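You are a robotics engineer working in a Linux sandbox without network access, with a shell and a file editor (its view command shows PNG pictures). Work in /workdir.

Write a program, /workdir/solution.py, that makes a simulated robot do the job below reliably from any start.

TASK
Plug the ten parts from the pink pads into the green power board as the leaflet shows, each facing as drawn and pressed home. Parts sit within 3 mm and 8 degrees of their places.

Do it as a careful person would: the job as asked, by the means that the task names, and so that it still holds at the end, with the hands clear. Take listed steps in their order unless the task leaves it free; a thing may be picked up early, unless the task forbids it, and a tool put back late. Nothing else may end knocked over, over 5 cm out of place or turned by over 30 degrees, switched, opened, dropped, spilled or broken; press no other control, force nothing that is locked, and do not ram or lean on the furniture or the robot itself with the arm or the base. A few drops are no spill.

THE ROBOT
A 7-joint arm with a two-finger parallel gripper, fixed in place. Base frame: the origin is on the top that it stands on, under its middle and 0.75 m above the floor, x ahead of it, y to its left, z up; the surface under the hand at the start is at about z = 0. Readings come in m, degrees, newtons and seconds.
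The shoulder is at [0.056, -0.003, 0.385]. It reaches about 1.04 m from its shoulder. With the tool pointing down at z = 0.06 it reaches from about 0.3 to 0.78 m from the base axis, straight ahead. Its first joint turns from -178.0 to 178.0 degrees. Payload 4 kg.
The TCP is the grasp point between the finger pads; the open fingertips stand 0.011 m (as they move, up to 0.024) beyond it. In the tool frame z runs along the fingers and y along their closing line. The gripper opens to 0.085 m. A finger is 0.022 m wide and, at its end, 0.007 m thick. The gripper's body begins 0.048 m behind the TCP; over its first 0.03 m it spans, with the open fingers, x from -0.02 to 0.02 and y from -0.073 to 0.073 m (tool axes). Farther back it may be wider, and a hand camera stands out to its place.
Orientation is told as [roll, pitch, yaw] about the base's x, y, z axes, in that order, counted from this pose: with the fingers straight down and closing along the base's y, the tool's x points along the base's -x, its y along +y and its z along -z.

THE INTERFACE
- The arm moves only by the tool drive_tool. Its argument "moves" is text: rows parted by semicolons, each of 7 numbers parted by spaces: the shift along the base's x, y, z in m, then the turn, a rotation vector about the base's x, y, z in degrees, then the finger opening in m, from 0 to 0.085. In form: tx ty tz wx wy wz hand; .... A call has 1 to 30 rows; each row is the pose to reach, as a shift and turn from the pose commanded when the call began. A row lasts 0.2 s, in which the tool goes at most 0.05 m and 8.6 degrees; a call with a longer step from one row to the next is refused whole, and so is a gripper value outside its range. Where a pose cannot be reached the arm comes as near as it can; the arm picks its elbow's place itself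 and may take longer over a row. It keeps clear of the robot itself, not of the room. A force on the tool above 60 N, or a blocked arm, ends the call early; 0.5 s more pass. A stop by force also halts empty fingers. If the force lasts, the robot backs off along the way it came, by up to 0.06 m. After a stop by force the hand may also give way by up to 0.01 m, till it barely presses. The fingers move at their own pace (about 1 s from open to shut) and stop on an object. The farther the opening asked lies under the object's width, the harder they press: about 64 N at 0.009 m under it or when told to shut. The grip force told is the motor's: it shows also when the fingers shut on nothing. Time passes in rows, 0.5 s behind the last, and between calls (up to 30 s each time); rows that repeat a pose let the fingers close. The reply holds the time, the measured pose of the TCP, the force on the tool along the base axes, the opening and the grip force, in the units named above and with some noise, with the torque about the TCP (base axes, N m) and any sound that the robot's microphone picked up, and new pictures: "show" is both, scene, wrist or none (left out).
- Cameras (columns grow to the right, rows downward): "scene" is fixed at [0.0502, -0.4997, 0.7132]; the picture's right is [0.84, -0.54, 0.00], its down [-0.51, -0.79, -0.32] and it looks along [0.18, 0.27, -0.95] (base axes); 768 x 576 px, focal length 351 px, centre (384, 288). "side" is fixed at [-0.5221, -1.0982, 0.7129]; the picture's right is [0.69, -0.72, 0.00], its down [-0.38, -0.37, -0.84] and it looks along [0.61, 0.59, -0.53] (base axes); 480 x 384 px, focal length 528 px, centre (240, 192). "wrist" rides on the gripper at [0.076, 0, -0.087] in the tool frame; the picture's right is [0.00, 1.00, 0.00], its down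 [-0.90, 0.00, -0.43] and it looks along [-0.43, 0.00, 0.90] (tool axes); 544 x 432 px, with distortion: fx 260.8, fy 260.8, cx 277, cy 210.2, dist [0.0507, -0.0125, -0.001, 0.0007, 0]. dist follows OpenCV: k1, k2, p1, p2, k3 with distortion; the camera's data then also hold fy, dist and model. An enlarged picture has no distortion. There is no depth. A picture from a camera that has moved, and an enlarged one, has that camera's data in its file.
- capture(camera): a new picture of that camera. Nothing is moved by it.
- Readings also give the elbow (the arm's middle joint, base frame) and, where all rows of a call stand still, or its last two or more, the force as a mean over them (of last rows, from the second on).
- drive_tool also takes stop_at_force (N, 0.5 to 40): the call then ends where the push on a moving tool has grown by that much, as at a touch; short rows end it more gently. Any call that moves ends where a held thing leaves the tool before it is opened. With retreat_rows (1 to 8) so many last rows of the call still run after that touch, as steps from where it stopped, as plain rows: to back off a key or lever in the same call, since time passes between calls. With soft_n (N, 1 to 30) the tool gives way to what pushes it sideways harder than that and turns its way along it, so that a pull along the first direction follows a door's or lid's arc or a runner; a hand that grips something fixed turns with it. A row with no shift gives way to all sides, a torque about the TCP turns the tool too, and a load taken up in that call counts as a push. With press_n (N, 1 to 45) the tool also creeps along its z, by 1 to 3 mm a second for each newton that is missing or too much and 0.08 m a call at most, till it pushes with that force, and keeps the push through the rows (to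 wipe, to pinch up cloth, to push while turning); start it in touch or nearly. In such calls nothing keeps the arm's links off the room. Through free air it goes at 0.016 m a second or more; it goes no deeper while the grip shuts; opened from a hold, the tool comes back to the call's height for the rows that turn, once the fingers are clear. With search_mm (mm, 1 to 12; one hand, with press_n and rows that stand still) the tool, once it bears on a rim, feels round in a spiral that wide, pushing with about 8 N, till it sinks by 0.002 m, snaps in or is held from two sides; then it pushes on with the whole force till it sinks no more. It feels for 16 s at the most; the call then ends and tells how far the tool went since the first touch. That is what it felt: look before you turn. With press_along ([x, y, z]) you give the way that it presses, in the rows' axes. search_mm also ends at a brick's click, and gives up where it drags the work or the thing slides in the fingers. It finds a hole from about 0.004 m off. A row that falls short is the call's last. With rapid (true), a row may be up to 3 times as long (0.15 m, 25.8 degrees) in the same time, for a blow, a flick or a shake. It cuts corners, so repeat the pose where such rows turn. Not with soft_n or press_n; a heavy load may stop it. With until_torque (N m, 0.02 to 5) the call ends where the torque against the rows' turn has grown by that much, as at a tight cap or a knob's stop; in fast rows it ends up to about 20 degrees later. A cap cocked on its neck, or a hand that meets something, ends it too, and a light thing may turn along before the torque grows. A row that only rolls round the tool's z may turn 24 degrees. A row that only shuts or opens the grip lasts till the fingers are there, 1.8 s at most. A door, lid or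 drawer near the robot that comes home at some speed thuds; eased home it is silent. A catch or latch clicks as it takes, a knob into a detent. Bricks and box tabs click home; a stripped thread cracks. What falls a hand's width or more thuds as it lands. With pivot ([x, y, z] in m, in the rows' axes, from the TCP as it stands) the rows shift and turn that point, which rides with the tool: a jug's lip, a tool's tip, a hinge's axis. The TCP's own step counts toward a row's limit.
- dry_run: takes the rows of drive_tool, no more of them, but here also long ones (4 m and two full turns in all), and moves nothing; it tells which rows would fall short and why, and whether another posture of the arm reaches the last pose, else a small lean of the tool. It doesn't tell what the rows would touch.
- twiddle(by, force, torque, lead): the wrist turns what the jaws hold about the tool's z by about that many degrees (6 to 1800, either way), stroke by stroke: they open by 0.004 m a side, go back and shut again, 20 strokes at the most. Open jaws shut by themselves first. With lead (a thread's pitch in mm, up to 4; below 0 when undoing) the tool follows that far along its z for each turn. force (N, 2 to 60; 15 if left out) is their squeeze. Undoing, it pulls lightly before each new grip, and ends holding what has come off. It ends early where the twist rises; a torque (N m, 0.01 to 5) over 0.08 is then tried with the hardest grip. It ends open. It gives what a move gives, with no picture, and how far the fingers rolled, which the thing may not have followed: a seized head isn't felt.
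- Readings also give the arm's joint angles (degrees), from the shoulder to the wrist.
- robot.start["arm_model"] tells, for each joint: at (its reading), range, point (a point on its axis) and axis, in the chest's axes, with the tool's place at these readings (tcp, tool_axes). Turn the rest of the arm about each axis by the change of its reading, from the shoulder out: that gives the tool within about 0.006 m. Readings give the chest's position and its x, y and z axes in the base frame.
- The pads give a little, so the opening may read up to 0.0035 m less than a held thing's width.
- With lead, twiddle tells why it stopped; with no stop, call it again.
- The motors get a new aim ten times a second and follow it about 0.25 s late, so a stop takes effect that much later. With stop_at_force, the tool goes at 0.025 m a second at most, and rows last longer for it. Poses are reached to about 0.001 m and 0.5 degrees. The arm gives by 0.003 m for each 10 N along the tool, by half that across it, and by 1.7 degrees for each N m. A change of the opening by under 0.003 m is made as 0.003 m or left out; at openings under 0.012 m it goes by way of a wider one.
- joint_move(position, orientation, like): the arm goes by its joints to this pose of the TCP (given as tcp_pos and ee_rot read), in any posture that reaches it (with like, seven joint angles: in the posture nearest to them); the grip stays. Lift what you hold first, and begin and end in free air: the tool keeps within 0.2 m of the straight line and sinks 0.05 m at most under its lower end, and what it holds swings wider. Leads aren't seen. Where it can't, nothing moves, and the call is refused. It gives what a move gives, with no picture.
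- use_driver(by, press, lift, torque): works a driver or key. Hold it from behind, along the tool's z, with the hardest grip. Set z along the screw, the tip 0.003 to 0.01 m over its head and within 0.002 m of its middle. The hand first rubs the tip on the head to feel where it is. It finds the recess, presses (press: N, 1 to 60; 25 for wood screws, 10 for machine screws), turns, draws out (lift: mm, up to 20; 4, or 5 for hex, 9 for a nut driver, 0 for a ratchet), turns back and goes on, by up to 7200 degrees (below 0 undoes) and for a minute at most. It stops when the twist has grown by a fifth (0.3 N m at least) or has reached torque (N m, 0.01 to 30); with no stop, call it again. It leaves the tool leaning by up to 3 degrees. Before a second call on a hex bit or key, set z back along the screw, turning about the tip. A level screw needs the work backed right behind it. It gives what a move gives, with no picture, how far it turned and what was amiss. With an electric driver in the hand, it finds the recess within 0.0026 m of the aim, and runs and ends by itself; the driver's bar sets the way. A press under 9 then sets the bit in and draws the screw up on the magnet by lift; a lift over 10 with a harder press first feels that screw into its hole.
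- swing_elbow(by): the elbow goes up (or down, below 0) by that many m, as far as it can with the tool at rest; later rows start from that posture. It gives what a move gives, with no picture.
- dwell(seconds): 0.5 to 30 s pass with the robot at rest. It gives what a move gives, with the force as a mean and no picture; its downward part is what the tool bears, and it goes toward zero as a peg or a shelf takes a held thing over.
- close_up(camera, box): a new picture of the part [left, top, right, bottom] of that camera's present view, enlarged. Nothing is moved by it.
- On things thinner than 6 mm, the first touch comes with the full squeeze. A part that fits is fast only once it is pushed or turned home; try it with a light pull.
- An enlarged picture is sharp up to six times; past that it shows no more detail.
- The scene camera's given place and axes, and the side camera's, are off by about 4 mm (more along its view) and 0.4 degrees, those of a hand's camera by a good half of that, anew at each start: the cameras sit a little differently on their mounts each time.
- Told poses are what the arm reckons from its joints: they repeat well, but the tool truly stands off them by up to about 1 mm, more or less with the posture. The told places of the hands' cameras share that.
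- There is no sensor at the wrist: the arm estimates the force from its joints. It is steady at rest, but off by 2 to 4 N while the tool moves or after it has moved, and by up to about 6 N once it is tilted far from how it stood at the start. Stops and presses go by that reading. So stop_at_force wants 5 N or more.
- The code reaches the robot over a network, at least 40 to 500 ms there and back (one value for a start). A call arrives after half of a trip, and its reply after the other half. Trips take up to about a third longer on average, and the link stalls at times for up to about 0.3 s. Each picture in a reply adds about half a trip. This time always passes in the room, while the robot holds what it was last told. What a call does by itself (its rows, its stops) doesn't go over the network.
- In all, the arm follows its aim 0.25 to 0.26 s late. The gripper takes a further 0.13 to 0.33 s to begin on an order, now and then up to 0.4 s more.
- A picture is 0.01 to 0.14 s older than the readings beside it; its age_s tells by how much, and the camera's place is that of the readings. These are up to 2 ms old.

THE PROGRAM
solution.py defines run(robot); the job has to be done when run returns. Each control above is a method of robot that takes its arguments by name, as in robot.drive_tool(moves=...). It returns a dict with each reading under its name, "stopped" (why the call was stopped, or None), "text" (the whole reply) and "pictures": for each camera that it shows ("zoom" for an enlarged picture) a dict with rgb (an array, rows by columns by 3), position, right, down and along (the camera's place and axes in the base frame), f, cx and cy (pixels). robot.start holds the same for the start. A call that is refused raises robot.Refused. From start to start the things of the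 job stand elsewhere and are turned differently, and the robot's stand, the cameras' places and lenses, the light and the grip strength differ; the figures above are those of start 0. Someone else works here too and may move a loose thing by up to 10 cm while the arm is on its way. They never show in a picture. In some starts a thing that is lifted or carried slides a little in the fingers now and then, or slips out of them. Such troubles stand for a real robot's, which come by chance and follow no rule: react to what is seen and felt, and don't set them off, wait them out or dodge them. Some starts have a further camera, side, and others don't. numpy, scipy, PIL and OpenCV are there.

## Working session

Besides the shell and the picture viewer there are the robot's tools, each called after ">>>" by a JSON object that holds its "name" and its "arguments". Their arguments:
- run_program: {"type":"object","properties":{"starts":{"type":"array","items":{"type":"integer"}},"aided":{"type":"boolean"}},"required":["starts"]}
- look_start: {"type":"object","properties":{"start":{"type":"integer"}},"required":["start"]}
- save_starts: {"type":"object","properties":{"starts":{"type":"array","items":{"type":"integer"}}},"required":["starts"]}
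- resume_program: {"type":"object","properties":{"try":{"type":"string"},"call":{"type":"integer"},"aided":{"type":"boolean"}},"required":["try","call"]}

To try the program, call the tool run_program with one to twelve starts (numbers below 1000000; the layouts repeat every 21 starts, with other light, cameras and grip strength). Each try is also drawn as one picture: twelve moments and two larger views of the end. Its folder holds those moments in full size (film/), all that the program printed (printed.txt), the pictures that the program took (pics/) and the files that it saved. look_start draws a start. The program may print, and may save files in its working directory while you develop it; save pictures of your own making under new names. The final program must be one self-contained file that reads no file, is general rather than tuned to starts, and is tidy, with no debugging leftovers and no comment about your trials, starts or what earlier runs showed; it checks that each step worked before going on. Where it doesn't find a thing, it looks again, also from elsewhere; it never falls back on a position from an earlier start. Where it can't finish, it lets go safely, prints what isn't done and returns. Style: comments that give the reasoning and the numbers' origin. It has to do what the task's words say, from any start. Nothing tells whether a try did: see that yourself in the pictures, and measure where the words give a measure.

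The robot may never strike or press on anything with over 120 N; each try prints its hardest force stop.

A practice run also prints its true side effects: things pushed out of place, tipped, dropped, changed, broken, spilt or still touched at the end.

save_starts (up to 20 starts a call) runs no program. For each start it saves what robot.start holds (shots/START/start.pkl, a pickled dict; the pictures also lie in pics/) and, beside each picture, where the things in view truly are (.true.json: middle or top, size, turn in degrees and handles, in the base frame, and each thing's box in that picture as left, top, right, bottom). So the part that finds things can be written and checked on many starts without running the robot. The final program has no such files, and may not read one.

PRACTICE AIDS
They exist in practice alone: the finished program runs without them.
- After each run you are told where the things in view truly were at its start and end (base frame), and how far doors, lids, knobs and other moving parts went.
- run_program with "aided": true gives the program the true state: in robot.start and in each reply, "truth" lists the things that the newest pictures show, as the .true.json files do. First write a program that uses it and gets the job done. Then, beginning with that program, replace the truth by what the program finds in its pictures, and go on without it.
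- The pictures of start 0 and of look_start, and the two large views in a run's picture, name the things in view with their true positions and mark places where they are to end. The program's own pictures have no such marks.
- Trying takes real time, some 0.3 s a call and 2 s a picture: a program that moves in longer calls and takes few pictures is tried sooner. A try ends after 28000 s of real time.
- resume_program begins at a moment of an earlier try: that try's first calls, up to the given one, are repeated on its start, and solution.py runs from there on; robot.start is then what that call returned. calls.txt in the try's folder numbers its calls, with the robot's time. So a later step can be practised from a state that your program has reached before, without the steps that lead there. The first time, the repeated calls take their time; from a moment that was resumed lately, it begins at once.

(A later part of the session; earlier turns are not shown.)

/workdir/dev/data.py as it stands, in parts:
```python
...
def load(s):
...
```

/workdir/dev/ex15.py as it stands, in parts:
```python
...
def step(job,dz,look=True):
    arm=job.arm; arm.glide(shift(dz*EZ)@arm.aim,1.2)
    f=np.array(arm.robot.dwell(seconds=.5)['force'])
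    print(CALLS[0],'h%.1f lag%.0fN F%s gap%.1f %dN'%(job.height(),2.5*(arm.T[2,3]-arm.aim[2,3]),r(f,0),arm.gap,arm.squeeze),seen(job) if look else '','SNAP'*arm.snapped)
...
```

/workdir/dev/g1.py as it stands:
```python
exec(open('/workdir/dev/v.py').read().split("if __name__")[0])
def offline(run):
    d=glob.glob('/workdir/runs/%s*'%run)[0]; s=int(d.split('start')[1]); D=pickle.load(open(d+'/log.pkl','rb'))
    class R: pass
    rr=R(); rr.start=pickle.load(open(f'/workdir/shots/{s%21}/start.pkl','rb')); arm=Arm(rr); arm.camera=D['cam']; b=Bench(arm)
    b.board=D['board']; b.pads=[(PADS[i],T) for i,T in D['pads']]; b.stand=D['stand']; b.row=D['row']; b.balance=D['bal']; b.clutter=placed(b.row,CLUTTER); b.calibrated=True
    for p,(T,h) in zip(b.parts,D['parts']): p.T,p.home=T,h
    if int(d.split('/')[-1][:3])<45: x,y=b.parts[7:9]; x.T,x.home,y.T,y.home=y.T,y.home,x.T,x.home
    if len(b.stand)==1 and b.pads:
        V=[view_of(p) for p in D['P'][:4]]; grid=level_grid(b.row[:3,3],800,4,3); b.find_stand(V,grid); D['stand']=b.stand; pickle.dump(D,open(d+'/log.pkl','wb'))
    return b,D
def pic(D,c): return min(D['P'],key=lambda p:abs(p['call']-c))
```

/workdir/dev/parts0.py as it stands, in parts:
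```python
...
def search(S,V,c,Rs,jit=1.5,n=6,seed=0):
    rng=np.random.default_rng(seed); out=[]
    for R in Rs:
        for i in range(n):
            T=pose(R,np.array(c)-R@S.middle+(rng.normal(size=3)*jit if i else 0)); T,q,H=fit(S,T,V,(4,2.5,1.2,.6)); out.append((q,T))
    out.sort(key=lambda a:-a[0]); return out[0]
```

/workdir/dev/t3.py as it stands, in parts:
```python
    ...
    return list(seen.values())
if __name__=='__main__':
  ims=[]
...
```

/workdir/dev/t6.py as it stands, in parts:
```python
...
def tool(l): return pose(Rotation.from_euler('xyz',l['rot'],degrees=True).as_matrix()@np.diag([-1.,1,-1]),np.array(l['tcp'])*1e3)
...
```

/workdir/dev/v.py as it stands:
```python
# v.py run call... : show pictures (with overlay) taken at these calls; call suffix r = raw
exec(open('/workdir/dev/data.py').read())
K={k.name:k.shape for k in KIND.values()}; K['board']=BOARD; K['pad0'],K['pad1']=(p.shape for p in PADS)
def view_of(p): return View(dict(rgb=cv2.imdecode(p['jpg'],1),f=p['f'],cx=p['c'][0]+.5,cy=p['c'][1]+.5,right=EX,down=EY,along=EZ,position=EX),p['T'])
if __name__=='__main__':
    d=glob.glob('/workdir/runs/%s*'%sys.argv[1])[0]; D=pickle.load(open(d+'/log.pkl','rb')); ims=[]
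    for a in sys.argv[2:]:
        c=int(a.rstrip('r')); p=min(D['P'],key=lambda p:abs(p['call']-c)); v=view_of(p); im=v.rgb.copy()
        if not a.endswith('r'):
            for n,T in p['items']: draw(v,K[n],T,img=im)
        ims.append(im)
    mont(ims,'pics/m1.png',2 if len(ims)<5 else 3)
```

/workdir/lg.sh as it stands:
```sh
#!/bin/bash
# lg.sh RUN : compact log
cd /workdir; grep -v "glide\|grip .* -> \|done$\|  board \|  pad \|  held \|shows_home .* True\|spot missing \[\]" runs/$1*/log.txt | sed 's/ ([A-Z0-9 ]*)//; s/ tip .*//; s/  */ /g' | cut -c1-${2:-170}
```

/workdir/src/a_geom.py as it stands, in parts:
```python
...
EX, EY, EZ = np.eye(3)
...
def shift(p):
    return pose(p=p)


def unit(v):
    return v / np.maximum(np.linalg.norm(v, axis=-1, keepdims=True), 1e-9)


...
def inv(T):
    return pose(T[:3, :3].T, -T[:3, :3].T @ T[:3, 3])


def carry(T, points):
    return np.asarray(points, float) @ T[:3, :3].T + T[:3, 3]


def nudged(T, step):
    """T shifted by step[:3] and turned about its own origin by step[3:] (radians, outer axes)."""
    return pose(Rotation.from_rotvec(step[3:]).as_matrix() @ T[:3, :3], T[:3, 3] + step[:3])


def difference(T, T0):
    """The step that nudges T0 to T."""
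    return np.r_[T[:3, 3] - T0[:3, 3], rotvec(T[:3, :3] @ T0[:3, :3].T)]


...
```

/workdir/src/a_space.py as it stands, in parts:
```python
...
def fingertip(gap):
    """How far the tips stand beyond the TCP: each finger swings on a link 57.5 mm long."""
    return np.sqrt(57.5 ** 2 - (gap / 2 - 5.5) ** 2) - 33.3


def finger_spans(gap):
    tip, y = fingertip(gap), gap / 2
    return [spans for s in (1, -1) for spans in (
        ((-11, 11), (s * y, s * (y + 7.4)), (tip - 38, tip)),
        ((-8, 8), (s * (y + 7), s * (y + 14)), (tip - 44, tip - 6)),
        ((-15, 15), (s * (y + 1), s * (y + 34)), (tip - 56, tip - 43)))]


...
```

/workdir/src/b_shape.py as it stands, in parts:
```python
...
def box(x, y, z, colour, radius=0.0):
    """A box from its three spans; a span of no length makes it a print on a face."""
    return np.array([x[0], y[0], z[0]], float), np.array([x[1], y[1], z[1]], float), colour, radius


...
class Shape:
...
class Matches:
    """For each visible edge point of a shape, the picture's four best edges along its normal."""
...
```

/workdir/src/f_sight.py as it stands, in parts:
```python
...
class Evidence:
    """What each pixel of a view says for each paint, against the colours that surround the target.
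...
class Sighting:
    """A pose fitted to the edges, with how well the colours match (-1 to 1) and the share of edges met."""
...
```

```bash
cd /workdir && ls shots/7 shots/7/pics; python - <<'E'
exec(open('/workdir/dev/g1.py').read())
for s in range(21):
    st=pickle.load(open(f'shots/{s}/start.pkl','rb'))
    print(s,[(k,(np.array(p['position'])*1e3).round().tolist()) for k,p in st['pictures'].items() if k!='wrist'])
E
for r in 259 249 251; do echo == $r; ./lg.sh 047_start$r 130 | grep -v "inspect.*True\|SNAP$\|watch pad\|PLAN.* dir "; done
```

```text
shots/7:
pics
start.pkl

shots/7/pics:
000_scene.json
000_scene.png
000_scene.true.json
000_side.json
000_side.png
000_side.true.json
000_wrist.json
000_wrist.png
000_wrist.true.json
0 [('scene', [50.0, -500.0, 713.0]), ('side', [-522.0, -1098.0, 713.0])]
1 [('scene', [220.0, -499.0, 553.0]), ('side', [1276.0, -578.0, 763.0])]
2 [('scene', [396.0, -648.0, 550.0]), ('side', [-591.0, -663.0, 792.0])]
3 [('scene', [399.0, -650.0, 553.0]), ('side', [195.0, 115.0, 789.0])]
4 [('scene', [219.0, -500.0, 553.0]), ('side', [-712.0, -397.0, 552.0])]
5 [('scene', [399.0, -500.0, 713.0]), ('side', [-688.0, -806.0, 648.0])]
6 [('scene', [399.0, -649.0, 713.0]), ('side', [-581.0, -325.0, 698.0])]
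7 [('scene', [221.0, -650.0, 713.0]), ('side', [566.0, -254.0, 1140.0])]
8 [('scene', [220.0, -500.0, 552.0]), ('side', [60.0, -778.0, 1142.0])]
9 [('scene', [219.0, -500.0, 553.0]), ('side', [229.0, -572.0, 1107.0])]
10 [('scene', [50.0, -650.0, 713.0]), ('side', [-224.0, -633.0, 1109.0])]
11 [('scene', [399.0, -500.0, 553.0]), ('side', [468.0, -43.0, 889.0])]
12 [('scene', [220.0, -649.0, 713.0]), ('side', [-618.0, -643.0, 802.0])]
13 [('scene', [399.0, -500.0, 553.0]), ('side', [459.0, -178.0, 926.0])]
14 [('scene', [220.0, -650.0, 553.0]), ('side', [-341.0, -76.0, 795.0])]
15 [('scene', [400.0, -500.0, 713.0]), ('side', [478.0, -75.0, 912.0])]
16 [('scene', [399.0, -650.0, 713.0]), ('side', [255.0, 112.0, 736.0])]
17 [('scene', [50.0, -650.0, 713.0]), ('side', [-326.0, -332.0, 953.0])]
18 [('scene', [220.0, -649.0, 553.0]), ('side', [116.0, -529.0, 1126.0])]
19 [('scene', [399.0, -649.0, 553.0]), ('side', [-451.0, -102.0, 1220.0])]
20 [('scene', [50.0, -500.0, 713.0]), ('side', [466.0, -1359.0, 736.0])]
== 259
[21] board [337.1,-287.1,22.0] -47.4
[149] PUSH driver (0.3,0.3)6.4@3 6.1@6 6.1@11 6.1@18 6.4@2 no 18
[160] PUSH driver (0.3,0.1)6.3@3 5.6@6 5.4@12 5.4@16 5.4@3 no 16
[280] PLAN relay at [526.4,-341.5,13.1] tilt99 TWO>90 24s w32.0 bite6.1 ax2 lean 9/9 camup
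[400] PUSH relay (0.3,-0.2)7.5@-0 6.9@4 6.9@9 6.9@13 6.9@20 6.9@24 6.9@30 6.9@34 6.9@39 6.9@45 6.8@50 7.4@5 no 50
[484] PLAN NOROOM blue fuse [614.3,-425.1,2.1] 2s
[507] PLAN blue fuse at [629.9,-395.9,2.2] tilt87 TWO>86 9s w19.1 bite3.3 ax0 lean 3/4 camdn
[540] PLAN blue fuse at [528.0,-384.2,8.3] tilt87 SEAT 8s w19.1 bite2.7 ax0 lean 47/40 camup
[614] PLAN blue fuse at [464.1,-405.2,8.5] tilt87 TWO>86 11s w19.1 bite3.6 ax0 lean 2/1 camdn
[644] PLAN blue fuse at [527.5,-384.4,8.1] tilt87 SEAT 8s w19.1 bite2.5 ax0 lean 47/40 camup
[709] PLAN blue fuse at [448.5,-390.4,8.1] tilt87 TWO>86 11s w19.1 bite3.6 ax0 lean 2/1 camup
[733] PLAN blue fuse at [527.2,-383.5,8.3] tilt87 SEAT 8s w19.1 bite2.7 ax0 lean 47/40 camup
[817] PLAN terminal plug at [423.3,-459.7,13.0] tilt90 TWO>90 14s w22.0 bite6.6 ax2 lean 0/0 camdn
[890] board [337.8,-287.2,22.0] -47.3
[895] recovered
== 249
[24] board [32.9,-408.3,22.0] -177.0
[36] spot missing ['blue fuse']
[279] PLAN relay at [70.6,-565.5,11.1] tilt98 TWO>90 18s w32.0 bite6.0 ax2 lean 8/1 camup
[470] board [32.6,-408.1,22.0] -176.9
[486] PLAN NOROOM blue fuse [5.6,-671.8,8.5] 1s
[501] PLAN blue fuse at [34.4,-656.0,8.8] tilt87 TWO>86 12s w19.1 bite2.6 ax0 lean 12/11 camdn
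[531] PLAN blue fuse at [88.5,-648.0,8.7] tilt88 SEAT 7s w19.1 bite3.0 ax0 lean 43/45 camup
[598] PLAN blue fuse at [61.2,-586.7,8.4] tilt87 SEAT 9s w19.1 bite2.6 ax0 lean 32/55 camup
[739] board [33.3,-408.8,22.0] -176.9
[744] recovered
== 251
[22] board [36.3,-421.5,22.0] -93.6
[39] PLAN controller at [109.6,-164.8,17.4] tilt0 TWO>0 63s w18.0 bite2.9 ax1 lean 15/15 camup
[272] STUCK
[304] PLAN relay at [34.3,-580.1,13.4] tilt91 TWO>90 28s w32.0 bite6.0 ax2 lean 1/1 camup
[460] PUSH red fuse (-0.0,-0.8)6.3@0 5.5@4 5.0@7 4.0@11 3.8@16 3.8@20 3.8@24 3.6@30 3.5@34 3.4@38 (0.8,-0.9)-2.4@32 (0.8,-0.9)-2.3
[471] PLAN blue fuse at [115.5,-705.3,8.2] tilt87 TWO>86 12s w19.1 bite3.6 ax0 lean 2/1 camdn
[514] PLAN blue fuse at [73.2,-640.1,8.1] tilt87 SEAT 10s w19.1 bite2.4 ax0 lean 47/40 camup
[594] PLAN terminal plug at [74.3,-562.2,12.8] tilt90 TWO>90 14s w20.8 bite8.7 ax0 lean 0/0 camdn
[673] board [36.6,-422.5,22.0] -93.4
[678] recovered
```

```bash
cd /workdir && awk -F'[][]' '$2>=540 && $2<=815' runs/047_start259/log.txt | grep -v "glide\|  board" | cut -c1-150 | head -90; echo; awk -F'[][]' '$2>=531 && $2<=660' runs/047_start249/log.txt | grep -v "glide\|  board" | cut -c1-150 | head -40
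```

```text
[540]   pad 0.78 [0.3,-0.0,-0.7]
[540] PLAN blue fuse (15 A) at [528.0,-384.2,8.3] tilt87 SEAT 8s w19.1 bite2.7 ax0 lean 47/40 camup tip [0.0,6.6,3.2]
[541]    grip 25.1 -> 24.7 0N F [3.3,-0.4,0.9]
[548]    grip 0.0 -> 19.4 51N F [3.3,1.0,1.2]
[550] draw_out done
[550] pick done
[551]   held [-0.1,0.1,-0.2] [0.0,-0.2,0.0] 0.77 grip 19.4 51N
[555]   watch pad 0.77 [0.3,0.2,-1.1]
[556]   held [-0.0,0.1,-0.2] [0.0,0.0,0.0] 0.65 grip 19.4 51N
[558]   watch pad 0.76 [0.5,-0.1,-1.2]
[559]   held [0.5,0.1,1.1] [0.0,5.1,0.0] 0.68 grip 19.4 51N
[562]   held [0.4,0.1,1.5] [-0.0,5.9,0.1] 0.71 grip 19.4 51N
[564]   watch pad 0.79 [0.3,0.1,-1.1]
[565]   held [0.4,0.2,1.5] [-0.1,6.0,0.3] 0.63 grip 19.4 51N
[569]   held [0.2,0.3,2.1] [-0.0,6.4,0.3] 0.68 grip 19.4 51N
[571]   watch pad 0.77 [0.6,0.1,-1.1]
[572]   held [-0.0,0.4,2.2] [-0.0,5.8,0.3] 0.68 grip 19.4 51N
[575]   held [-0.6,0.3,2.7] [-0.2,4.9,0.5] 0.70 grip 19.4 51N
[577]   watch pad 0.79 [0.6,0.1,-0.9]
[578]   held [-0.6,0.3,2.7] [-0.2,4.9,0.5] 0.76 grip 19.4 51N
[581]   held [-0.8,0.3,3.1] [-0.1,5.0,0.4] 0.77 grip 19.4 51N
[583]   watch pad 0.75 [0.5,0.2,-0.8]
[584]   held [-0.8,0.3,3.1] [-0.1,5.0,0.4] 0.70 grip 19.4 50N
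[591]   held [-0.9,0.3,3.3] [-0.1,5.2,0.3] 0.78 grip 19.4 51N
[593]   watch pad 0.75 [0.4,-0.1,-0.8]
[594]   held [-0.9,0.3,3.3] [-0.1,5.1,0.4] 0.71 grip 19.4 52N
[602]   held [-0.9,0.3,3.5] [-0.0,5.6,0.3] 0.81 grip 19.4 50N
[603]    grip 25.1 -> 24.7 0N F [-0.2,1.2,-2.2]
[605] stand done
[613] inspect blue fuse (15 A) True 0.72/0.86 [464.1,-405.2,8.5]
[614]   pad 0.76 [0.8,-0.6,-0.4]
[614] PLAN blue fuse (15 A) at [464.1,-405.2,8.5] tilt87 TWO>86 11s w19.1 bite3.6 ax0 lean 2/1 camdn tip [0.0,-1.0,5.7]
[615]    grip 25.1 -> 24.7 0N F [1.1,1.8,-1.8]
[626]    grip 0.0 -> 19.4 51N F [2.3,-0.3,-1.2]
[628] draw_out done
[628] pick done
[632]   held [-0.2,0.1,-0.1] [0.1,-0.2,-0.1] 0.81 grip 19.4 51N
[636]    grip 25.1 -> 24.7 0N F [1.4,0.5,-0.9]
[638] put_down done
[643] inspect blue fuse (15 A) True 0.80/0.88 [527.5,-384.4,8.1]
[644]   pad 0.70 [0.6,-0.2,-0.4]
[644] PLAN blue fuse (15 A) at [527.5,-384.4,8.1] tilt87 SEAT 8s w19.1 bite2.5 ax0 lean 47/40 camup tip [0.0,6.8,0.3]
[645]    grip 25.1 -> 24.7 0N F [1.0,-0.3,-3.3]
[654]    grip 0.0 -> 18.6 50N F [2.0,1.6,-0.5]
[656] draw_out done
[656] pick done
[657]   held [-0.0,0.1,-0.1] [-0.0,-0.2,0.1] 0.81 grip 18.6 50N
[661]   watch pad 0.76 [0.4,0.1,-1.1]
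[662]   held [0.5,0.1,1.3] [-0.0,5.2,0.1] 0.82 grip 18.6 51N
[664]   watch pad 0.78 [0.5,-0.1,-0.9]
[665]   held [0.5,0.1,1.3] [-0.1,5.4,0.3] 0.80 grip 18.6 51N
[669]   held [0.7,0.1,1.4] [-0.1,6.5,0.3] 0.83 grip 18.6 51N
[671]   watch pad 0.78 [0.3,0.1,-1.0]
[672]   held [0.7,0.1,1.4] [-0.2,6.6,0.4] 0.81 grip 18.6 51N
[676]   held [0.8,0.1,1.5] [-0.2,7.4,0.4] 0.84 grip 18.6 52N
[678]   watch pad 0.75 [0.6,0.1,-0.9]
[679]   held [0.9,0.1,1.5] [-0.2,7.5,0.4] 0.83 grip 18.6 51N
[685]   held [1.0,0.1,1.6] [-0.2,8.2,0.4] 0.79 grip 18.6 51N
[687]   watch pad 0.78 [0.3,-0.1,-0.8]
[688]   held [1.0,0.1,1.6] [-0.2,8.2,0.4] 0.76 grip 18.6 51N
[696]   held [1.0,0.1,1.7] [-0.1,8.6,0.3] 0.80 grip 18.6 51N
[697]    grip 25.1 -> 24.7 0N F [0.6,2.3,-1.0]
[699] stand done
[708] inspect blue fuse (15 A) True 0.71/0.85 [448.5,-390.4,8.1]
[709]   pad 0.76 [0.5,-0.2,-1.2]
[709] PLAN blue fuse (15 A) at [448.5,-390.4,8.1] tilt87 TWO>86 11s w19.1 bite3.6 ax0 lean 2/1 camup tip [0.0,1.0,5.7]
[710]    grip 25.1 -> 24.7 0N F [-0.2,0.3,-3.2]
[715]    grip 0.0 -> 19.4 51N F [1.0,-0.2,0.3]
[717] draw_out done
[717] pick done
[719]   held [-0.2,-0.0,0.1] [0.1,0.3,-0.1] 0.71 grip 19.4 51N
[725]    grip 25.1 -> 24.7 0N F [1.1,1.0,0.1]
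[727] put_down done
[732] inspect blue fuse (15 A) True 0.78/0.90 [527.2,-383.5,8.3]
[733]   pad 0.78 [0.3,-0.5,-0.7]
[733] PLAN blue fuse (15 A) at [527.2,-383.5,8.3] tilt87 SEAT 8s w19.1 bite2.7 ax0 lean 47/40 camup tip [0.0,6.6,3.2]
[734]    grip 25.1 -> 24.7 0N F [1.7,1.2,-0.5]
[742]    grip 0.0 -> 19.4 51N F [1.7,1.6,2.4]
[744] draw_out done
[744] pick done
[745]   held [-0.3,0.1,-0.2] [0.1,-0.3,-0.1] 0.74 grip 19.4 51N
[749]   watch pad 0.78 [0.7,-0.1,-1.1]
[750]   held [-0.3,-0.1,-0.2] [0.1,-0.3,-0.1] 0.59 grip 19.4 51N
[752]   watch pad 0.74 [0.6,-0.7,-0.8]
[753]   held [-0.3,-0.3,-0.3] [-0.0,-0.1,-0.2] 0.64 grip 19.4 51N
[761]   held [0.2,-0.2,0.7] [0.0,3.8,-0.2] 0.62 grip 19.4 50N
[762]    grip 25.1 -> 24.7 0N F [1.6,1.6,-2.2]
[764] stand done
[772] inspect blue fuse (15 A) True 0.38/0.76 [455.8,-397.7,17.3]
[773]   pad 0.75 [0.6,-0.8,-0.9]

[531]   pad 0.70 [-0.8,0.5,-0.8]
[531] PLAN blue fuse (15 A) at [88.5,-648.0,8.7] tilt88 SEAT 7s w19.1 bite3.0 ax0 lean 43/45 camup tip [0.0,-5.5,4.8]
[532]    grip 25.1 -> 25.3 0N F [0.0,-0.2,-1.7]
[542]    grip 0.0 -> 19.1 65N F [0.5,-0.4,-1.2]
[544] draw_out done
[544] pick done
[545]   held [0.0,0.2,0.4] [0.2,-0.3,-0.1] 0.77 grip 19.1 65N
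[550]   watch pad 0.75 [-0.8,-0.6,-0.6]
[551]   held [1.0,0.5,2.5] [0.3,8.9,-0.1] 0.70 grip 19.1 65N
[553]   watch pad 0.77 [-0.8,-0.8,-0.2]
[554]   held [1.0,0.6,2.5] [0.3,8.9,-0.0] 0.64 grip 19.1 65N
[560]   held [0.1,0.5,3.9] [0.3,8.7,-0.0] 0.67 grip 19.1 64N
[562]   watch pad 0.78 [-0.7,-0.6,-0.3]
[563]   held [-0.3,0.5,4.2] [0.3,8.4,-0.0] 0.66 grip 19.1 65N
[568]   held [1.7,0.4,5.6] [0.4,19.4,-0.2] 0.49 grip 19.1 65N
[570]   watch pad 0.75 [-0.7,-0.6,-0.2]
[571]   held [1.4,0.4,5.4] [0.3,18.7,-0.1] 0.71 grip 19.1 65N
[575]   held [-1.6,0.3,6.6] [0.2,8.6,-0.0] 0.81 grip 19.1 64N
[577]   watch pad 0.80 [-0.6,-0.8,-0.3]
[578]   held [-1.6,0.2,6.6] [0.1,8.6,0.0] 0.78 grip 19.1 64N
[583]   held [-1.9,0.2,7.1] [0.3,8.7,-0.2] 0.79 grip 19.1 65N
[584]    grip 25.1 -> 24.8 0N F [0.3,-2.1,-3.1]
[586] stand done
[597] inspect blue fuse (15 A) True 0.11/0.86 [61.2,-586.7,8.4]
[598]   pad 0.68 [-0.1,-0.1,-0.3]
[598] PLAN blue fuse (15 A) at [61.2,-586.7,8.4] tilt87 SEAT 9s w19.1 bite2.6 ax0 lean 32/55 camup tip [0.0,-4.7,1.3]
[599]    grip 25.1 -> 24.8 0N F [-0.9,-1.4,-1.0]
[608]    grip 0.0 -> 19.1 64N F [0.4,-1.5,-1.5]
[610] draw_out done
[610] pick done
[611]   held [0.5,0.1,0.2] [0.0,0.2,-0.0] 0.67 grip 19.1 65N
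[617]   watch pad 0.66 [-0.9,-0.8,-0.0]
[618]   held [0.2,0.1,-0.0] [0.1,0.2,0.0] 0.71 grip 19.1 65N
[620]   watch pad 0.68 [-0.8,-1.2,-0.0]
[621]   held [0.2,0.1,-0.0] [0.1,0.2,-0.0] 0.71 grip 19.1 65N
[625]   held [-0.1,0.1,0.4] [0.0,0.1,-0.1] 0.72 grip 19.1 65N
[627]   watch pad 0.69 [-1.0,-0.8,-0.2]
[628]   held [-0.1,0.1,0.4] [0.1,0.0,-0.1] 0.72 grip 19.1 65N
[632]   held [-0.0,0.2,1.4] [-0.0,3.0,-0.1] 0.61 grip 19.1 64N
[633]    grip 25.1 -> 24.8 0N F [1.2,-0.7,-3.2]
```

```bash
cd /workdir && python dev/v.py 047_start259 657r 662r 696r 657 662 696
```

```text
(no output)
```

View /workdir/pics/m1.png

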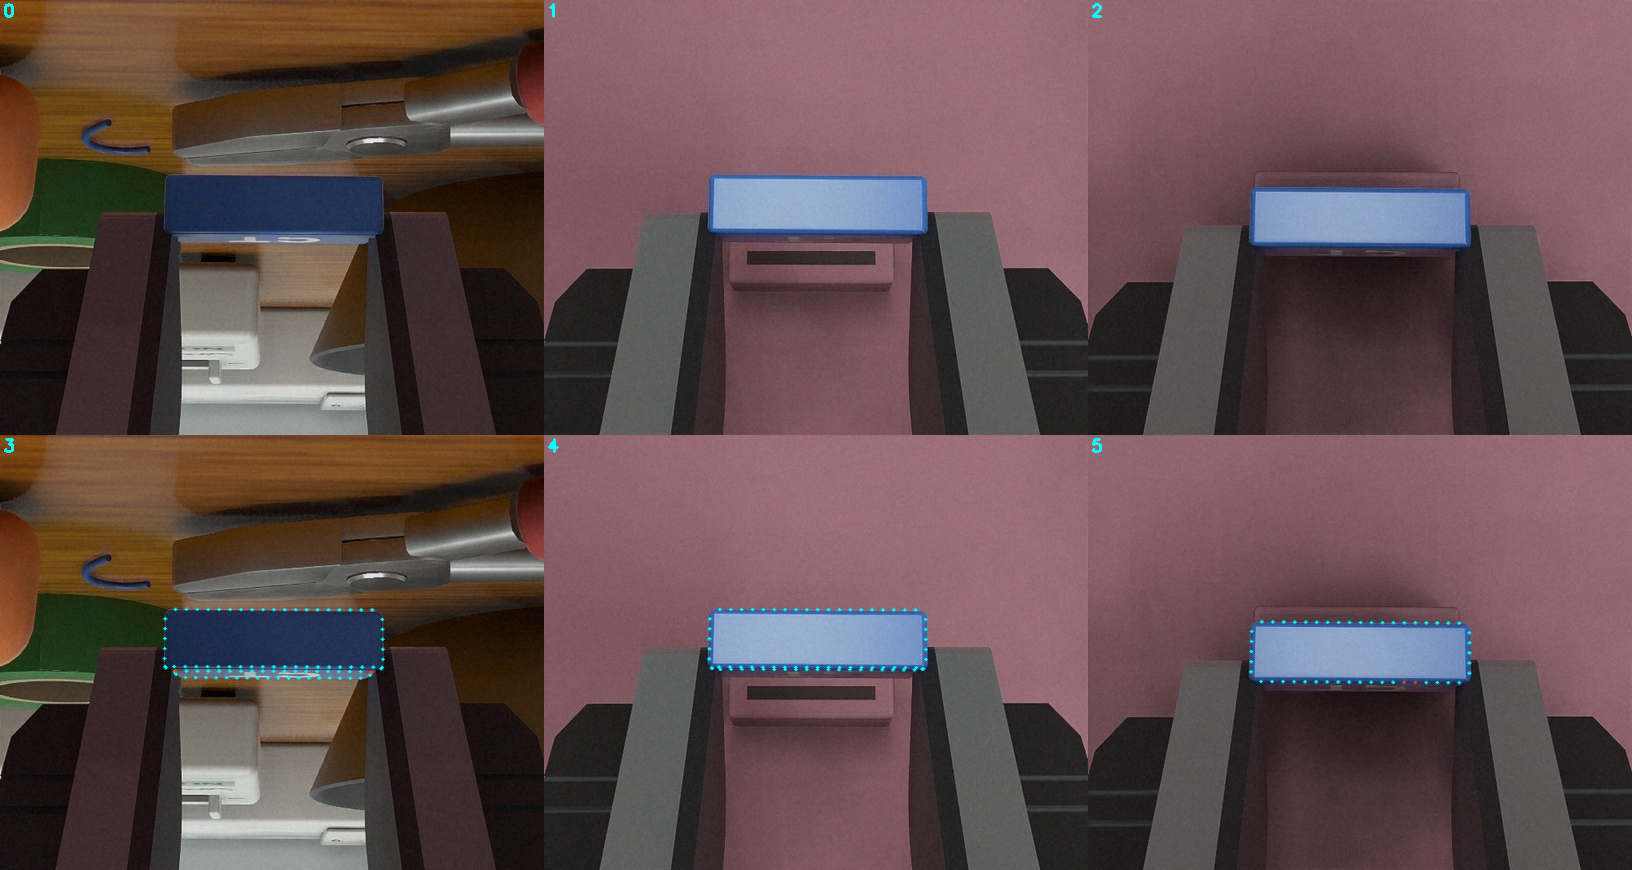

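```bash
cd /workdir && cat src/b_shape.py | sed -n 95,229p; grep -n "class Sighting" -A48 src/f_sight.py
```

```text
        graze *= np.sign((graze * crest).sum(1, keepdims=True))
        points = self.core + self.radius * np.where((f1 & f2)[:, None], crest, graze)
        shown = f1 | f2 | ~self.solid[self.owner]
        shown[shown] = ~self.hides(eye, points[shown], self.owner[shown])
        return points, shown


class View:
    """One picture, undistorted, with its camera's pose T (right, down, along)."""

    def __init__(self, picture, T=None):
        self.rgb, self.f = np.ascontiguousarray(picture["rgb"], np.uint8), picture["f"]
        self.centre = np.array([picture["cx"], picture["cy"]]) - 0.5
        if picture.get("dist") is not None:
            K = np.array([[self.f, 0, self.centre[0]], [0, self.f, self.centre[1]], [0, 0, 1]])
            self.rgb = cv2.undistort(self.rgb, K, np.array(picture["dist"], float))
        axes = np.array([picture[k] for k in ("right", "down", "along")], float).T
        self.T = pose(squared_up(axes), 1000 * np.array(picture["position"], float)) if T is None else T
        self.size = np.array(self.rgb.shape[1::-1])
        # Colour gradients as a tensor, relative to the brightness so that shaded edges count too.
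        soft = cv2.GaussianBlur(self.rgb.astype(np.float32), (0, 0), 1.0)
        level = cv2.GaussianBlur(soft.mean(2), (0, 0), 2.0)[..., None] + 40
        gx, gy = (cv2.Sobel(soft, cv2.CV_32F, a, 1 - a, scale=1 / 8) / level for a in (1, 0))
        self.tensor = np.dstack([(gx * gx).sum(2), (gx * gy).sum(2), (gy * gy).sum(2)])
        self.slope = np.dstack([gx.sum(2), gy.sum(2)])

    def project(self, points):
        c = carry(inv(self.T), points)
        return self.f * c[..., :2] / np.maximum(c[..., 2:], 1) + self.centre

    def rays(self, pixels):
        flat = (np.asarray(pixels, float) - self.centre) / self.f
        return np.concatenate([flat, np.ones_like(flat[..., :1])], -1) @ self.T[:3, :3].T

    def on_level(self, pixels, z):
        rays = self.rays(pixels)
        return self.T[:3, 3] + rays * (z - self.T[2, 3]) / np.minimum(rays[..., 2:], -1e-3)

    def inside(self, pixels, border=0):
        return ((pixels >= border) & (pixels <= self.size - 1 - border)).all(-1)


def sample(image, pixels):
    return cv2.remap(image, np.float32(pixels), None, cv2.INTER_LINEAR)


class Matches:
    """For each visible edge point of a shape, the picture's four best edges along its normal."""

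    def __init__(self, shape, T, view, reach, others=()):
        eye = view.T[:3, 3]
        points, shown = shape.edges(carry(inv(T), eye))
        world = carry(T, points)
        shown &= view.inside(view.project(world), 4)
        for other, where in others:
            back = inv(where)
            shown[shown] = ~other.hides(carry(back, eye), carry(back, world[shown]))
        self.view, self.index = view, np.flatnonzero(shown)
        self.points, world = points[shown], world[shown]
        self.pixels = view.project(world)
        self.grain = np.maximum(carry(inv(view.T), world)[:, 2], 1) / view.f  # mm per pixel
        along = view.project(world + shape.way[shown] @ T[:3, :3].T) - self.pixels
        # Foreshortened edges crowd their points; weigh them by their length in the picture.
        self.length = np.minimum(np.linalg.norm(along, axis=1) * self.grain, 1)
        along = unit(along)
        self.normal = along[:, ::-1] * [1, -1]
        self.offset = self.strength = np.zeros((0, 4))
        if not len(world):
            return
        most = int(np.clip(reach / np.median(self.grain), 4, 40))
        steps = np.arange(-most - 1, most + 2)
        line = self.pixels[:, None] + steps[:, None] * self.normal[:, None]
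        J = sum(sample(view.tensor, line + s * along[:, None]) for s in (-2, 0, 2)) / 3
        nx, ny = self.normal[:, :1], self.normal[:, 1:]
        across = J[..., 0] * nx * nx + 2 * J[..., 1] * nx * ny + J[..., 2] * ny * ny
        # Edges that run more than about 25 degrees off the expected way cancel out here.
        value = np.sqrt(np.maximum(across - 4 * (J[..., 0] + J[..., 2] - across), 0))
        outward = view.project(world + 0.1 * (shape.n1 + shape.n2)[shown] @ T[:3, :3].T) - self.pixels
        rise = self.normal * (-shape.tone[shown] * (outward * self.normal).sum(1))[:, None]
        value *= (sample(view.slope, line) * rise[:, None]).sum(2) >= 0
        a, b, c = value[:, :-2], value[:, 1:-1], value[:, 2:]
        peak = np.where((b > a) & (b >= c), b, 0)
        place = steps[1:-1] + np.clip((c - a) / (2 * np.maximum(2 * b - a - c, 1e-9)), -0.5, 0.5)
        strength = peak ** 2 / (peak ** 2 + 0.025 ** 2)  # camera grain stays under 0.01
        best = np.argsort(-strength * (1 - 0.5 * np.abs(place) / most), axis=1)[:, :4]
        self.offset = np.take_along_axis(place, best, 1)
        self.strength = np.take_along_axis(strength, best, 1)

    def gaps(self, T, blur):
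        """Gap (mm) from each point to its likely edge, its weight, and how well an edge is met."""
        moved = ((self.view.project(carry(T, self.points)) - self.pixels) * self.normal).sum(1)
        gap = (self.offset - moved[:, None]) * self.grain[:, None]
        blur = np.maximum(blur, 0.8 * self.grain)[:, None]
        near = self.strength * np.exp(-0.5 * (gap / blur) ** 2)
        total = near.sum(1)
        return ((near * gap).sum(1) / (total + 1e-9), self.length * total / (total + 0.25),
                near.max(1, initial=0))

    def slopes(self, T):
        """How each point moves along its normal (mm) as T is nudged."""
        arm = self.points @ T[:3, :3].T
        c = carry(inv(self.view.T), arm + T[:3, 3])
        pull = np.c_[self.normal, -(self.normal * c[:, :2]).sum(1) / c[:, 2]] @ self.view.T[:3, :3].T
        return np.c_[pull, np.cross(arm, pull)]


def fit(shape, T, views, reaches=(2.5, 1.2, 0.6), prior=None, others=()):
    """Pull a shape's pose onto the edges in the views, searching within each reach (mm) in turn.

    prior is a pose and its 6 x 6 inverse covariance. Returns the pose and the share of the visible
    edges that were met.
    """
    # The tool stands off its told pose differently in each posture, so each of several views may slip.
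    slips, give = np.zeros((len(views), 3)), 0.3 if len(views) > 1 else 0.01
    stiffness = np.diag([0.3] * 3 + [30] * 3 + [give ** -2] * slips.size)  # the first six only damp
    for reach in reaches:
        found = [Matches(shape, shift(slip) @ T, view, reach, others) for view, slip in zip(views, slips)]
        for blur in reach * np.array([0.5, 0.4, 0.3, 0.25, 0.2]):
            H, g = stiffness.copy(), np.r_[np.zeros(6), -slips.ravel() / give ** 2]
            for m, slip, own in zip(found, slips, np.eye(len(views))):
                gap, weight, _ = m.gaps(shift(slip) @ T, blur)
                J = m.slopes(T)
                J = np.c_[J, np.kron(own, J[:, :3])]
                # Neighbouring points err alike, so each counts as if it were good to 0.3 mm only.
                H += J.T * weight @ J / 0.3 ** 2
                g += J.T @ (weight * gap) / 0.3 ** 2
            if prior is not None:
                H[:6, :6] += prior[1]
                g[:6] += prior[1] @ difference(prior[0], T)
            step = np.linalg.solve(H, g)
            T, slips = nudged(T, step[:6]), slips + step[6:].reshape(-1, 3)
    met = sum((m.gaps(shift(slip) @ T, 0.2)[2] * m.length).sum() for m, slip in zip(found, slips))
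    return T, met / (sum(m.length.sum() for m in found) + 5)


169:class Sighting:
170-    """A pose fitted to the edges, with how well the colours match (-1 to 1) and the share of edges met."""
171-
172-    def __init__(self, kind, evidence, T, others, prior=None):
173-        self.T, self.share = fit(kind.shape, T, [e.view for e in evidence], (2, 1.2, 0.6), prior, others)
174-        self.right, self.area = sum(e.rate(kind.shape, self.T) for e in evidence)
175-        self.match, self.prior = self.right / (self.area + 20), prior
176-
177-
178-def likeliest(kind, evidence, starts, others, shakes=0):
179-    """The best of the fits from these (pose, prior) pairs; shaking it gets it out of near misses."""
180-    def merit(s):
181-        return 0.6 * s.right / most + s.share
182-
183-    found = [Sighting(kind, evidence, T, others, prior) for T, prior in starts]
184-    most, chance = max(max(abs(s.right) for s in found), 1), np.random.default_rng(0)
185-    best = max(found, key=merit)
186-    for count in range(shakes):
187-        if count > 3 and best.share > 0.72:
188-            break
189-        size = (1 + count % 2) * np.array([0.4, 0.4, 0.4, 0.08, 0.08, 0.08])
190-        T = nudged(best.T @ shift(kind.body), chance.normal(0, size)) @ shift(-kind.body)
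191-        best = max(best, Sighting(kind, evidence, T, others, best.prior), key=merit)
192-    return best
193-
194-
195-def anyhow(mm):
196-    return np.diag([mm, mm, mm, 3, 3, 3.0])
197-
198-
199-def trust(mm, degrees):
200-    """The inverse covariance of a pose that is good to so much along, and about, each axis."""
201-    return np.diag(1 / np.r_[np.broadcast_to(mm, 3), np.radians(np.broadcast_to(degrees, 3))] ** 2)
202-
203-
```

```bash
cd /workdir && cat > dev/h1.py <<'E'
# replay watch_part on unpushed held pictures
exec(open('/workdir/dev/g1.py').read())
import re
KN={k.name:k for k in KIND.values()}
def cases(d):
    D=pickle.load(open(d+'/log.pkl','rb')); L=open(d+'/log.txt').read().splitlines(); out=[]; byc={p['call']:p for p in D['P'] if p['tag']=='held'}
    bite=6; clean=False
    for l in L:
        c=int(l[1:l.index(']')])
        if 'PLAN' in l and 'bite' in l: bite=float(re.search(r'bite([\d.]+)',l)[1]); clean=True; n=0
        if 'PUSH' in l or ('glide' in l and 'STOP' in l.upper() and n>0): clean=False
        if ' held ' in l and clean and c in byc and n<3: n+=1; out.append((byc[c],bite,l))
    return D,out
def replay(p,bite,D,gripped=None):
    kind=KN[p['items'][0][0]]; tool=p['tool']; gap=p['gap']; T=tool@(inv(p['G']) if gripped is None else gripped); view=view_of(p)
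    fingers=[(Shape([box(*spans,'black') for spans in finger_spans(gap)],pitch=10),tool)]
    middle=carry(T,kind.shape.middle); ev=[Evidence(view,D['bal'],middle,kind.radius+5,fingers)]
    _,y,z=tool[:3,:3].T; patch=carry(tool,(fingertip(gap)-bite/2)*EZ); slide=np.r_[z,0,0,0]; tip=np.radians(np.r_[np.cross(y,T[:3,3]-patch),y])
    sight=unit(middle-view.T[:3,3]); scatter=np.diag([0.4]*3+[np.radians(0.6)]*3)-0.35*np.outer(*[np.r_[sight,0,0,0]]*2)
    def tried(step,*ways):
        spread,S=np.vstack([scatter,*ways]),nudged(T,step); s=Sighting(kind,ev,S,fingers,(S,np.linalg.inv(spread.T@spread)))
        s.len=Matches(kind.shape,s.T,view,.6,fingers).length.sum()+5; s.met=s.share*s.len
        st=difference(s.T@shift(kind.body),T@shift(kind.body)); s.d=np.linalg.norm(st[:3]); s.a=np.linalg.norm(st[3:]); s.merit=s.share+.3*s.match-.01*s.d-.3*s.a; s.step=np.r_[st[:3]@tool[:3,:3],np.degrees(st[3:]@y)]
        return s
    return tried(np.zeros(6)),[tried(mm*slide,1.5*slide,3*tip) for mm in np.arange(0,bite+2.5,2.5)]
if __name__=='__main__':
  for run in sys.argv[1:]:
    d=glob.glob('/workdir/runs/%s*'%run)[0]; D,cs=cases(d); print(run,len(cs))
    for p,bite,l in cs:
        s,O=replay(p,bite,D); o=max(O,key=lambda o:o.merit)
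        if o.merit>s.merit+.025: print('  %4d %-8s stay sh%.2f m%.2f met%3.0f | sh%.2f m%.2f met%3.0f'%(p['call'],p['items'][0][0][:8],s.share,s.match,s.met,o.share,o.match,o.met),o.step.round(1),'%+.2f'%(o.merit-s.merit),'x%.2f'%(o.met/s.met),flush=True)
E
(python dev/h1.py 047_start257 047_start259 046_start228 046_start236 039_start105 039_start112 > tmp/a.txt 2>&1 & python dev/h1.py 047_start249 047_start251 046_start238 046_start244 039_start121 039_start123 > tmp/b.txt 2>&1; wait); cat tmp/a.txt tmp/b.txt | cut -c1-150
```

```text
047_start257 42
    89 controll stay sh0.70 m0.87 met328 | sh0.73 m0.87 met343 [-0.1 -0.1  0.6 -0.7] +0.03 x1.05
   512 radio    stay sh0.57 m-0.23 met 77 | sh0.63 m-0.23 met 83 [-0.   0.1 -0.1 -0.2] +0.07 x1.09
   546 relay    stay sh0.61 m0.33 met150 | sh0.65 m0.32 met159 [-0.3 -0.2  0.6 -0.2] +0.03 x1.06
   575 relay    stay sh0.67 m-0.04 met148 | sh0.72 m-0.05 met157 [-0.1 -0.2  1.3 -1.1] +0.04 x1.05
   578 relay    stay sh0.46 m-0.04 met 99 | sh0.52 m-0.04 met113 [-0.1 -0.2  1.4 -1.3] +0.05 x1.14
   926 terminal stay sh0.76 m0.62 met 88 | sh0.79 m0.67 met 93 [-0.2  0.1  1.1 -0.7] +0.04 x1.05
047_start259 44
   262 radio    stay sh0.55 m-0.31 met 60 | sh0.62 m-0.32 met 67 [-0.2  0.2  0.8  0.3] +0.06 x1.12
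   332 relay    stay sh0.46 m-0.06 met 96 | sh0.53 m-0.06 met114 [-0.7  0.1  1.6 -1.4] +0.05 x1.20
   379 relay    stay sh0.62 m-0.01 met114 | sh0.69 m-0.00 met134 [-0.7  0.   1.   0. ] +0.06 x1.18
   386 relay    stay sh0.65 m0.00 met125 | sh0.70 m0.02 met136 [-0.7  0.   1.1  0.6] +0.05 x1.08
   662 blue fus stay sh0.74 m0.56 met 67 | sh0.81 m0.80 met 57 [-0.1  0.1  1.   5.2] +0.11 x0.86
   665 blue fus stay sh0.68 m0.57 met 62 | sh0.78 m0.72 met 56 [-0.1  0.1  1.   4.2] +0.11 x0.90
   753 blue fus stay sh0.66 m0.62 met 60 | sh0.68 m0.76 met 49 [ 0.  -0.2  0.1  3.8] +0.05 x0.82
   791 blue fus stay sh0.63 m-0.16 met 72 | sh0.67 m-0.16 met 76 [-0.4  0.3  0.6  0. ] +0.03 x1.06
   854 terminal stay sh0.72 m0.72 met 82 | sh0.75 m0.73 met 87 [-0.3  0.4  1.1 -0.4] +0.03 x1.06
   861 terminal stay sh0.67 m-0.26 met 77 | sh0.71 m-0.26 met 82 [-0.3  0.4  1.1 -0.3] +0.03 x1.07
   864 terminal stay sh0.60 m-0.66 met 81 | sh0.72 m-0.65 met 83 [-0.3  0.4  1.1 -0.3] +0.11 x1.03
046_start228 18
   161 red fuse stay sh0.72 m0.65 met 63 | sh0.74 m0.78 met 50 [-0.4  0.6 -0.3 -6. ] +0.03 x0.80
   472 terminal stay sh0.78 m0.76 met 91 | sh0.82 m0.75 met 96 [-0.2  0.5  0.6 -0.7] +0.04 x1.05
046_start236 12
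   102 relay    stay sh0.60 m0.26 met 94 | sh0.71 m0.24 met 90 [-0.   0.5  0.5  0.3] +0.10 x0.96
   106 relay    stay sh0.54 m0.14 met 85 | sh0.67 m0.15 met105 [-0.1 -0.3  2.4 -0.1] +0.12 x1.24
   109 relay    stay sh0.53 m0.15 met 82 | sh0.68 m0.14 met107 [ 0.  -0.3  2.3 -0. ] +0.14 x1.30
   154 red fuse stay sh0.70 m0.39 met 79 | sh0.74 m0.40 met 83 [-0.3  0.4  0.6  0.3] +0.03 x1.06
   595 terminal stay sh0.68 m0.79 met 78 | sh0.74 m0.80 met 86 [-0.2  0.4  0.8 -1.1] +0.05 x1.10
   602 terminal stay sh0.69 m-0.69 met 80 | sh0.71 m-0.68 met 83 [-0.1  0.4  0.7 -0.6] +0.03 x1.05
Traceback (most recent call last):
  File "/workdir/dev/h1.py", line 28, in <module>
    d=glob.glob('/workdir/runs/%s*'%run)[0]; D,cs=cases(d); print(run,len(cs))
                                                  ~~~~~^^^
  File "/workdir/dev/h1.py", line 6, in cases
    D=pickle.load(open(d+'/log.pkl','rb')); L=open(d+'/log.txt').read().splitlines(); out=[]; byc={p['call']:p for p in D['P'] if p['tag']=='held'}
                  ~~~~^^^^^^^^^^^^^^^^^^^
FileNotFoundError: [Errno 2] No such file or directory: '/workdir/runs/039_start105/log.pkl'
047_start249 38
   112 display  stay sh0.71 m0.23 met234 | sh0.74 m0.23 met245 [-0.2  0.1  0.6 -0.1] +0.04 x1.05
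   321 relay    stay sh0.66 m-0.11 met106 | sh0.75 m-0.11 met108 [-0.4  0.2  1.9  2.3] +0.06 x1.02
   327 relay    stay sh0.58 m0.56 met 93 | sh0.66 m0.62 met106 [-0.6  0.2  2.1  2.4] +0.07 x1.13
   330 relay    stay sh0.55 m0.63 met 85 | sh0.62 m0.70 met 93 [0.2 0.2 0.9 3.3] +0.07 x1.10
   373 relay    stay sh0.67 m-0.02 met126 | sh0.72 m0.00 met136 [-0.9 -0.   1.   0.8] +0.04 x1.08
   378 relay    stay sh0.54 m0.07 met100 | sh0.70 m0.09 met132 [-0.7 -0.1  3.3  0.5] +0.15 x1.32
   381 relay    stay sh0.60 m0.12 met112 | sh0.72 m0.12 met135 [-0.8 -0.1  3.4  0.8] +0.10 x1.21
   422 red fuse stay sh0.77 m0.46 met 56 | sh0.83 m0.48 met 60 [-0.3 -0.2  0.3 -2.9] +0.05 x1.07
   428 red fuse stay sh0.72 m0.27 met 52 | sh0.76 m0.29 met 55 [-0.3 -0.3  0.7 -1. ] +0.04 x1.07
   431 red fuse stay sh0.67 m0.32 met 48 | sh0.73 m0.37 met 53 [-0.1 -0.3  0.6 -1.2] +0.07 x1.09
   554 blue fus stay sh0.60 m-0.46 met 53 | sh0.68 m-0.48 met 60 [-0.2  0.4  0.4 -1.6] +0.06 x1.13
   703 terminal stay sh0.78 m0.69 met 91 | sh0.81 m0.70 met 94 [-0.4  0.4  0.2 -0.8] +0.03 x1.04
047_start251 37
   349 relay    stay sh0.62 m0.11 met132 | sh0.67 m0.11 met143 [-0.5  0.   1.1  0.9] +0.04 x1.08
   353 relay    stay sh0.57 m-0.04 met118 | sh0.70 m-0.04 met148 [-0.6  0.1  1.2 -1. ] +0.11 x1.26
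   356 relay    stay sh0.57 m-0.02 met120 | sh0.66 m-0.02 met140 [-0.6  0.1  1.2 -0.9] +0.08 x1.17
   392 relay    stay sh0.55 m0.28 met 88 | sh0.67 m0.26 met 85 [-0.3  0.4  0.4  0.9] +0.11 x0.97
   439 red fuse stay sh0.65 m0.31 met 80 | sh0.74 m0.34 met 88 [-0.4  0.1  2.8  0.6] +0.09 x1.09
   444 red fuse stay sh0.69 m-0.30 met 85 | sh0.75 m-0.28 met 88 [-0.1  0.   2.4  0.7] +0.05 x1.04
   447 red fuse stay sh0.69 m-0.26 met 85 | sh0.77 m-0.22 met 91 [-0.3  0.   2.7  0.8] +0.07 x1.06
   648 terminal stay sh0.71 m-0.63 met 81 | sh0.74 m-0.63 met 85 [-0.2  0.3  0.5 -0.7] +0.03 x1.04
046_start238 16
    84 relay    stay sh0.65 m0.37 met143 | sh0.69 m0.39 met152 [-0.7  0.8  0.4  1.1] +0.04 x1.07
   172 relay    stay sh0.55 m0.18 met 69 | sh0.76 m0.19 met 96 [-0.7  1.   1.1  0.8] +0.20 x1.38
   435 terminal stay sh0.66 m0.77 met 77 | sh0.80 m0.78 met 92 [-0.3  0.9  1.3 -1.2] +0.13 x1.21
   496 terminal stay sh0.78 m0.81 met 91 | sh0.82 m0.80 met 95 [-0.1  0.9  0.4 -1. ] +0.03 x1.04
   502 terminal stay sh0.77 m-0.28 met 89 | sh0.80 m-0.28 met 92 [-0.2  0.9  0.4 -1.1] +0.03 x1.04
046_start244 27
    52 relay    stay sh0.65 m0.61 met167 | sh0.68 m0.63 met174 [-0.3 -0.2  0.7 -0.7] +0.03 x1.04
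    78 relay    stay sh0.51 m0.17 met 86 | sh0.55 m0.18 met 93 [-0.5 -0.1  1.3  1.8] +0.04 x1.09
    81 relay    stay sh0.55 m0.16 met 93 | sh0.58 m0.17 met 98 [-0.1 -0.1  0.8  1.7] +0.03 x1.06
   175 relay    stay sh0.61 m0.32 met 98 | sh0.74 m0.31 met 96 [-0.4  0.3  0.1  0.1] +0.13 x0.98
   258 red fuse stay sh0.77 m-0.01 met 52 | sh0.81 m-0.01 met 55 [ 0.   0.4  0.3 -0.7] +0.04 x1.06
   322 red fuse stay sh0.47 m0.30 met 63 | sh0.88 m0.52 met120 [ 0.2 -0.   3.5 -1.3] +0.44 x1.89
   396 red fuse stay sh0.76 m0.32 met 51 | sh0.82 m0.32 met 55 [-0.2  0.5 -0.5 -3.1] +0.05 x1.08
   407 red fuse stay sh0.76 m0.49 met 51 | sh0.78 m0.49 met 67 [ 0.   0.5 -0.1  0.1] +0.03 x1.31
   500 blue fus stay sh0.64 m-0.44 met 59 | sh0.67 m-0.44 met 61 [-0.2  0.   0.  -0.4] +0.03 x1.04
039_start121 42
   318 relay    stay sh0.69 m0.03 met128 | sh0.74 m0.03 met139 [-0.7  0.1  0.2 -1.1] +0.05 x1.08
   322 relay    stay sh0.67 m0.00 met127 | sh0.71 m0.02 met134 [-0.7  0.1  0.3 -0.4] +0.04 x1.06
   325 relay    stay sh0.64 m0.03 met120 | sh0.70 m0.03 met131 [-0.7  0.1  0.4 -0.4] +0.06 x1.09
   430 relay    stay sh0.71 m0.53 met 96 | sh0.76 m0.53 met103 [-0.4  0.3  0.9 -0.4] +0.04 x1.07
   433 relay    stay sh0.70 m0.57 met 95 | sh0.74 m0.57 met101 [-0.4  0.3  0.8 -0.5] +0.04 x1.06
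   898 blue fus stay sh0.78 m-0.54 met110 | sh0.83 m-0.54 met120 [0.1 0.2 0.3 2.5] +0.03 x1.09
   966 red fuse stay sh0.46 m-0.40 met 35 | sh0.56 m-0.40 met 52 [-0.1 -0.3  1.1  0. ] +0.09 x1.49
   973 red fuse stay sh0.55 m-0.69 met 30 | sh0.58 m-0.69 met 32 [0.1 0.2 0.9 0.8] +0.03 x1.06
   976 red fuse stay sh0.51 m-0.63 met 28 | sh0.56 m-0.62 met 31 [0.1 0.2 0.8 0.8] +0.05 x1.11
  1040 terminal stay sh0.72 m-0.30 met 83 | sh0.77 m-0.29 met 88 [-0.5  0.5  0.5 -0.3] +0.04 x1.07
  1043 terminal stay sh0.76 m-0.66 met 87 | sh0.80 m-0.66 met 92 [-0.5  0.5  0.4 -0.3] +0.05 x1.06
039_start123 32
   249 radio    stay sh0.50 m0.14 met 62 | sh0.57 m0.12 met 74 [-0.2  0.1  1.6  1.3] +0.05 x1.18
   328 relay    stay sh0.70 m0.55 met113 | sh0.73 m0.59 met111 [ 0.3 -0.   0.   3.4] +0.03 x0.99
   331 relay    stay sh0.67 m0.57 met108 | sh0.74 m0.62 met112 [ 0.1 -0.   0.2  3.3] +0.06 x1.04
   373 relay    stay sh0.58 m0.08 met109 | sh0.62 m0.07 met116 [-0.6 -0.3  0.9  1.3] +0.03 x1.07
   376 relay    stay sh0.56 m0.17 met106 | sh0.63 m0.17 met119 [-0.7 -0.3  0.9  1.4] +0.05 x1.12
```

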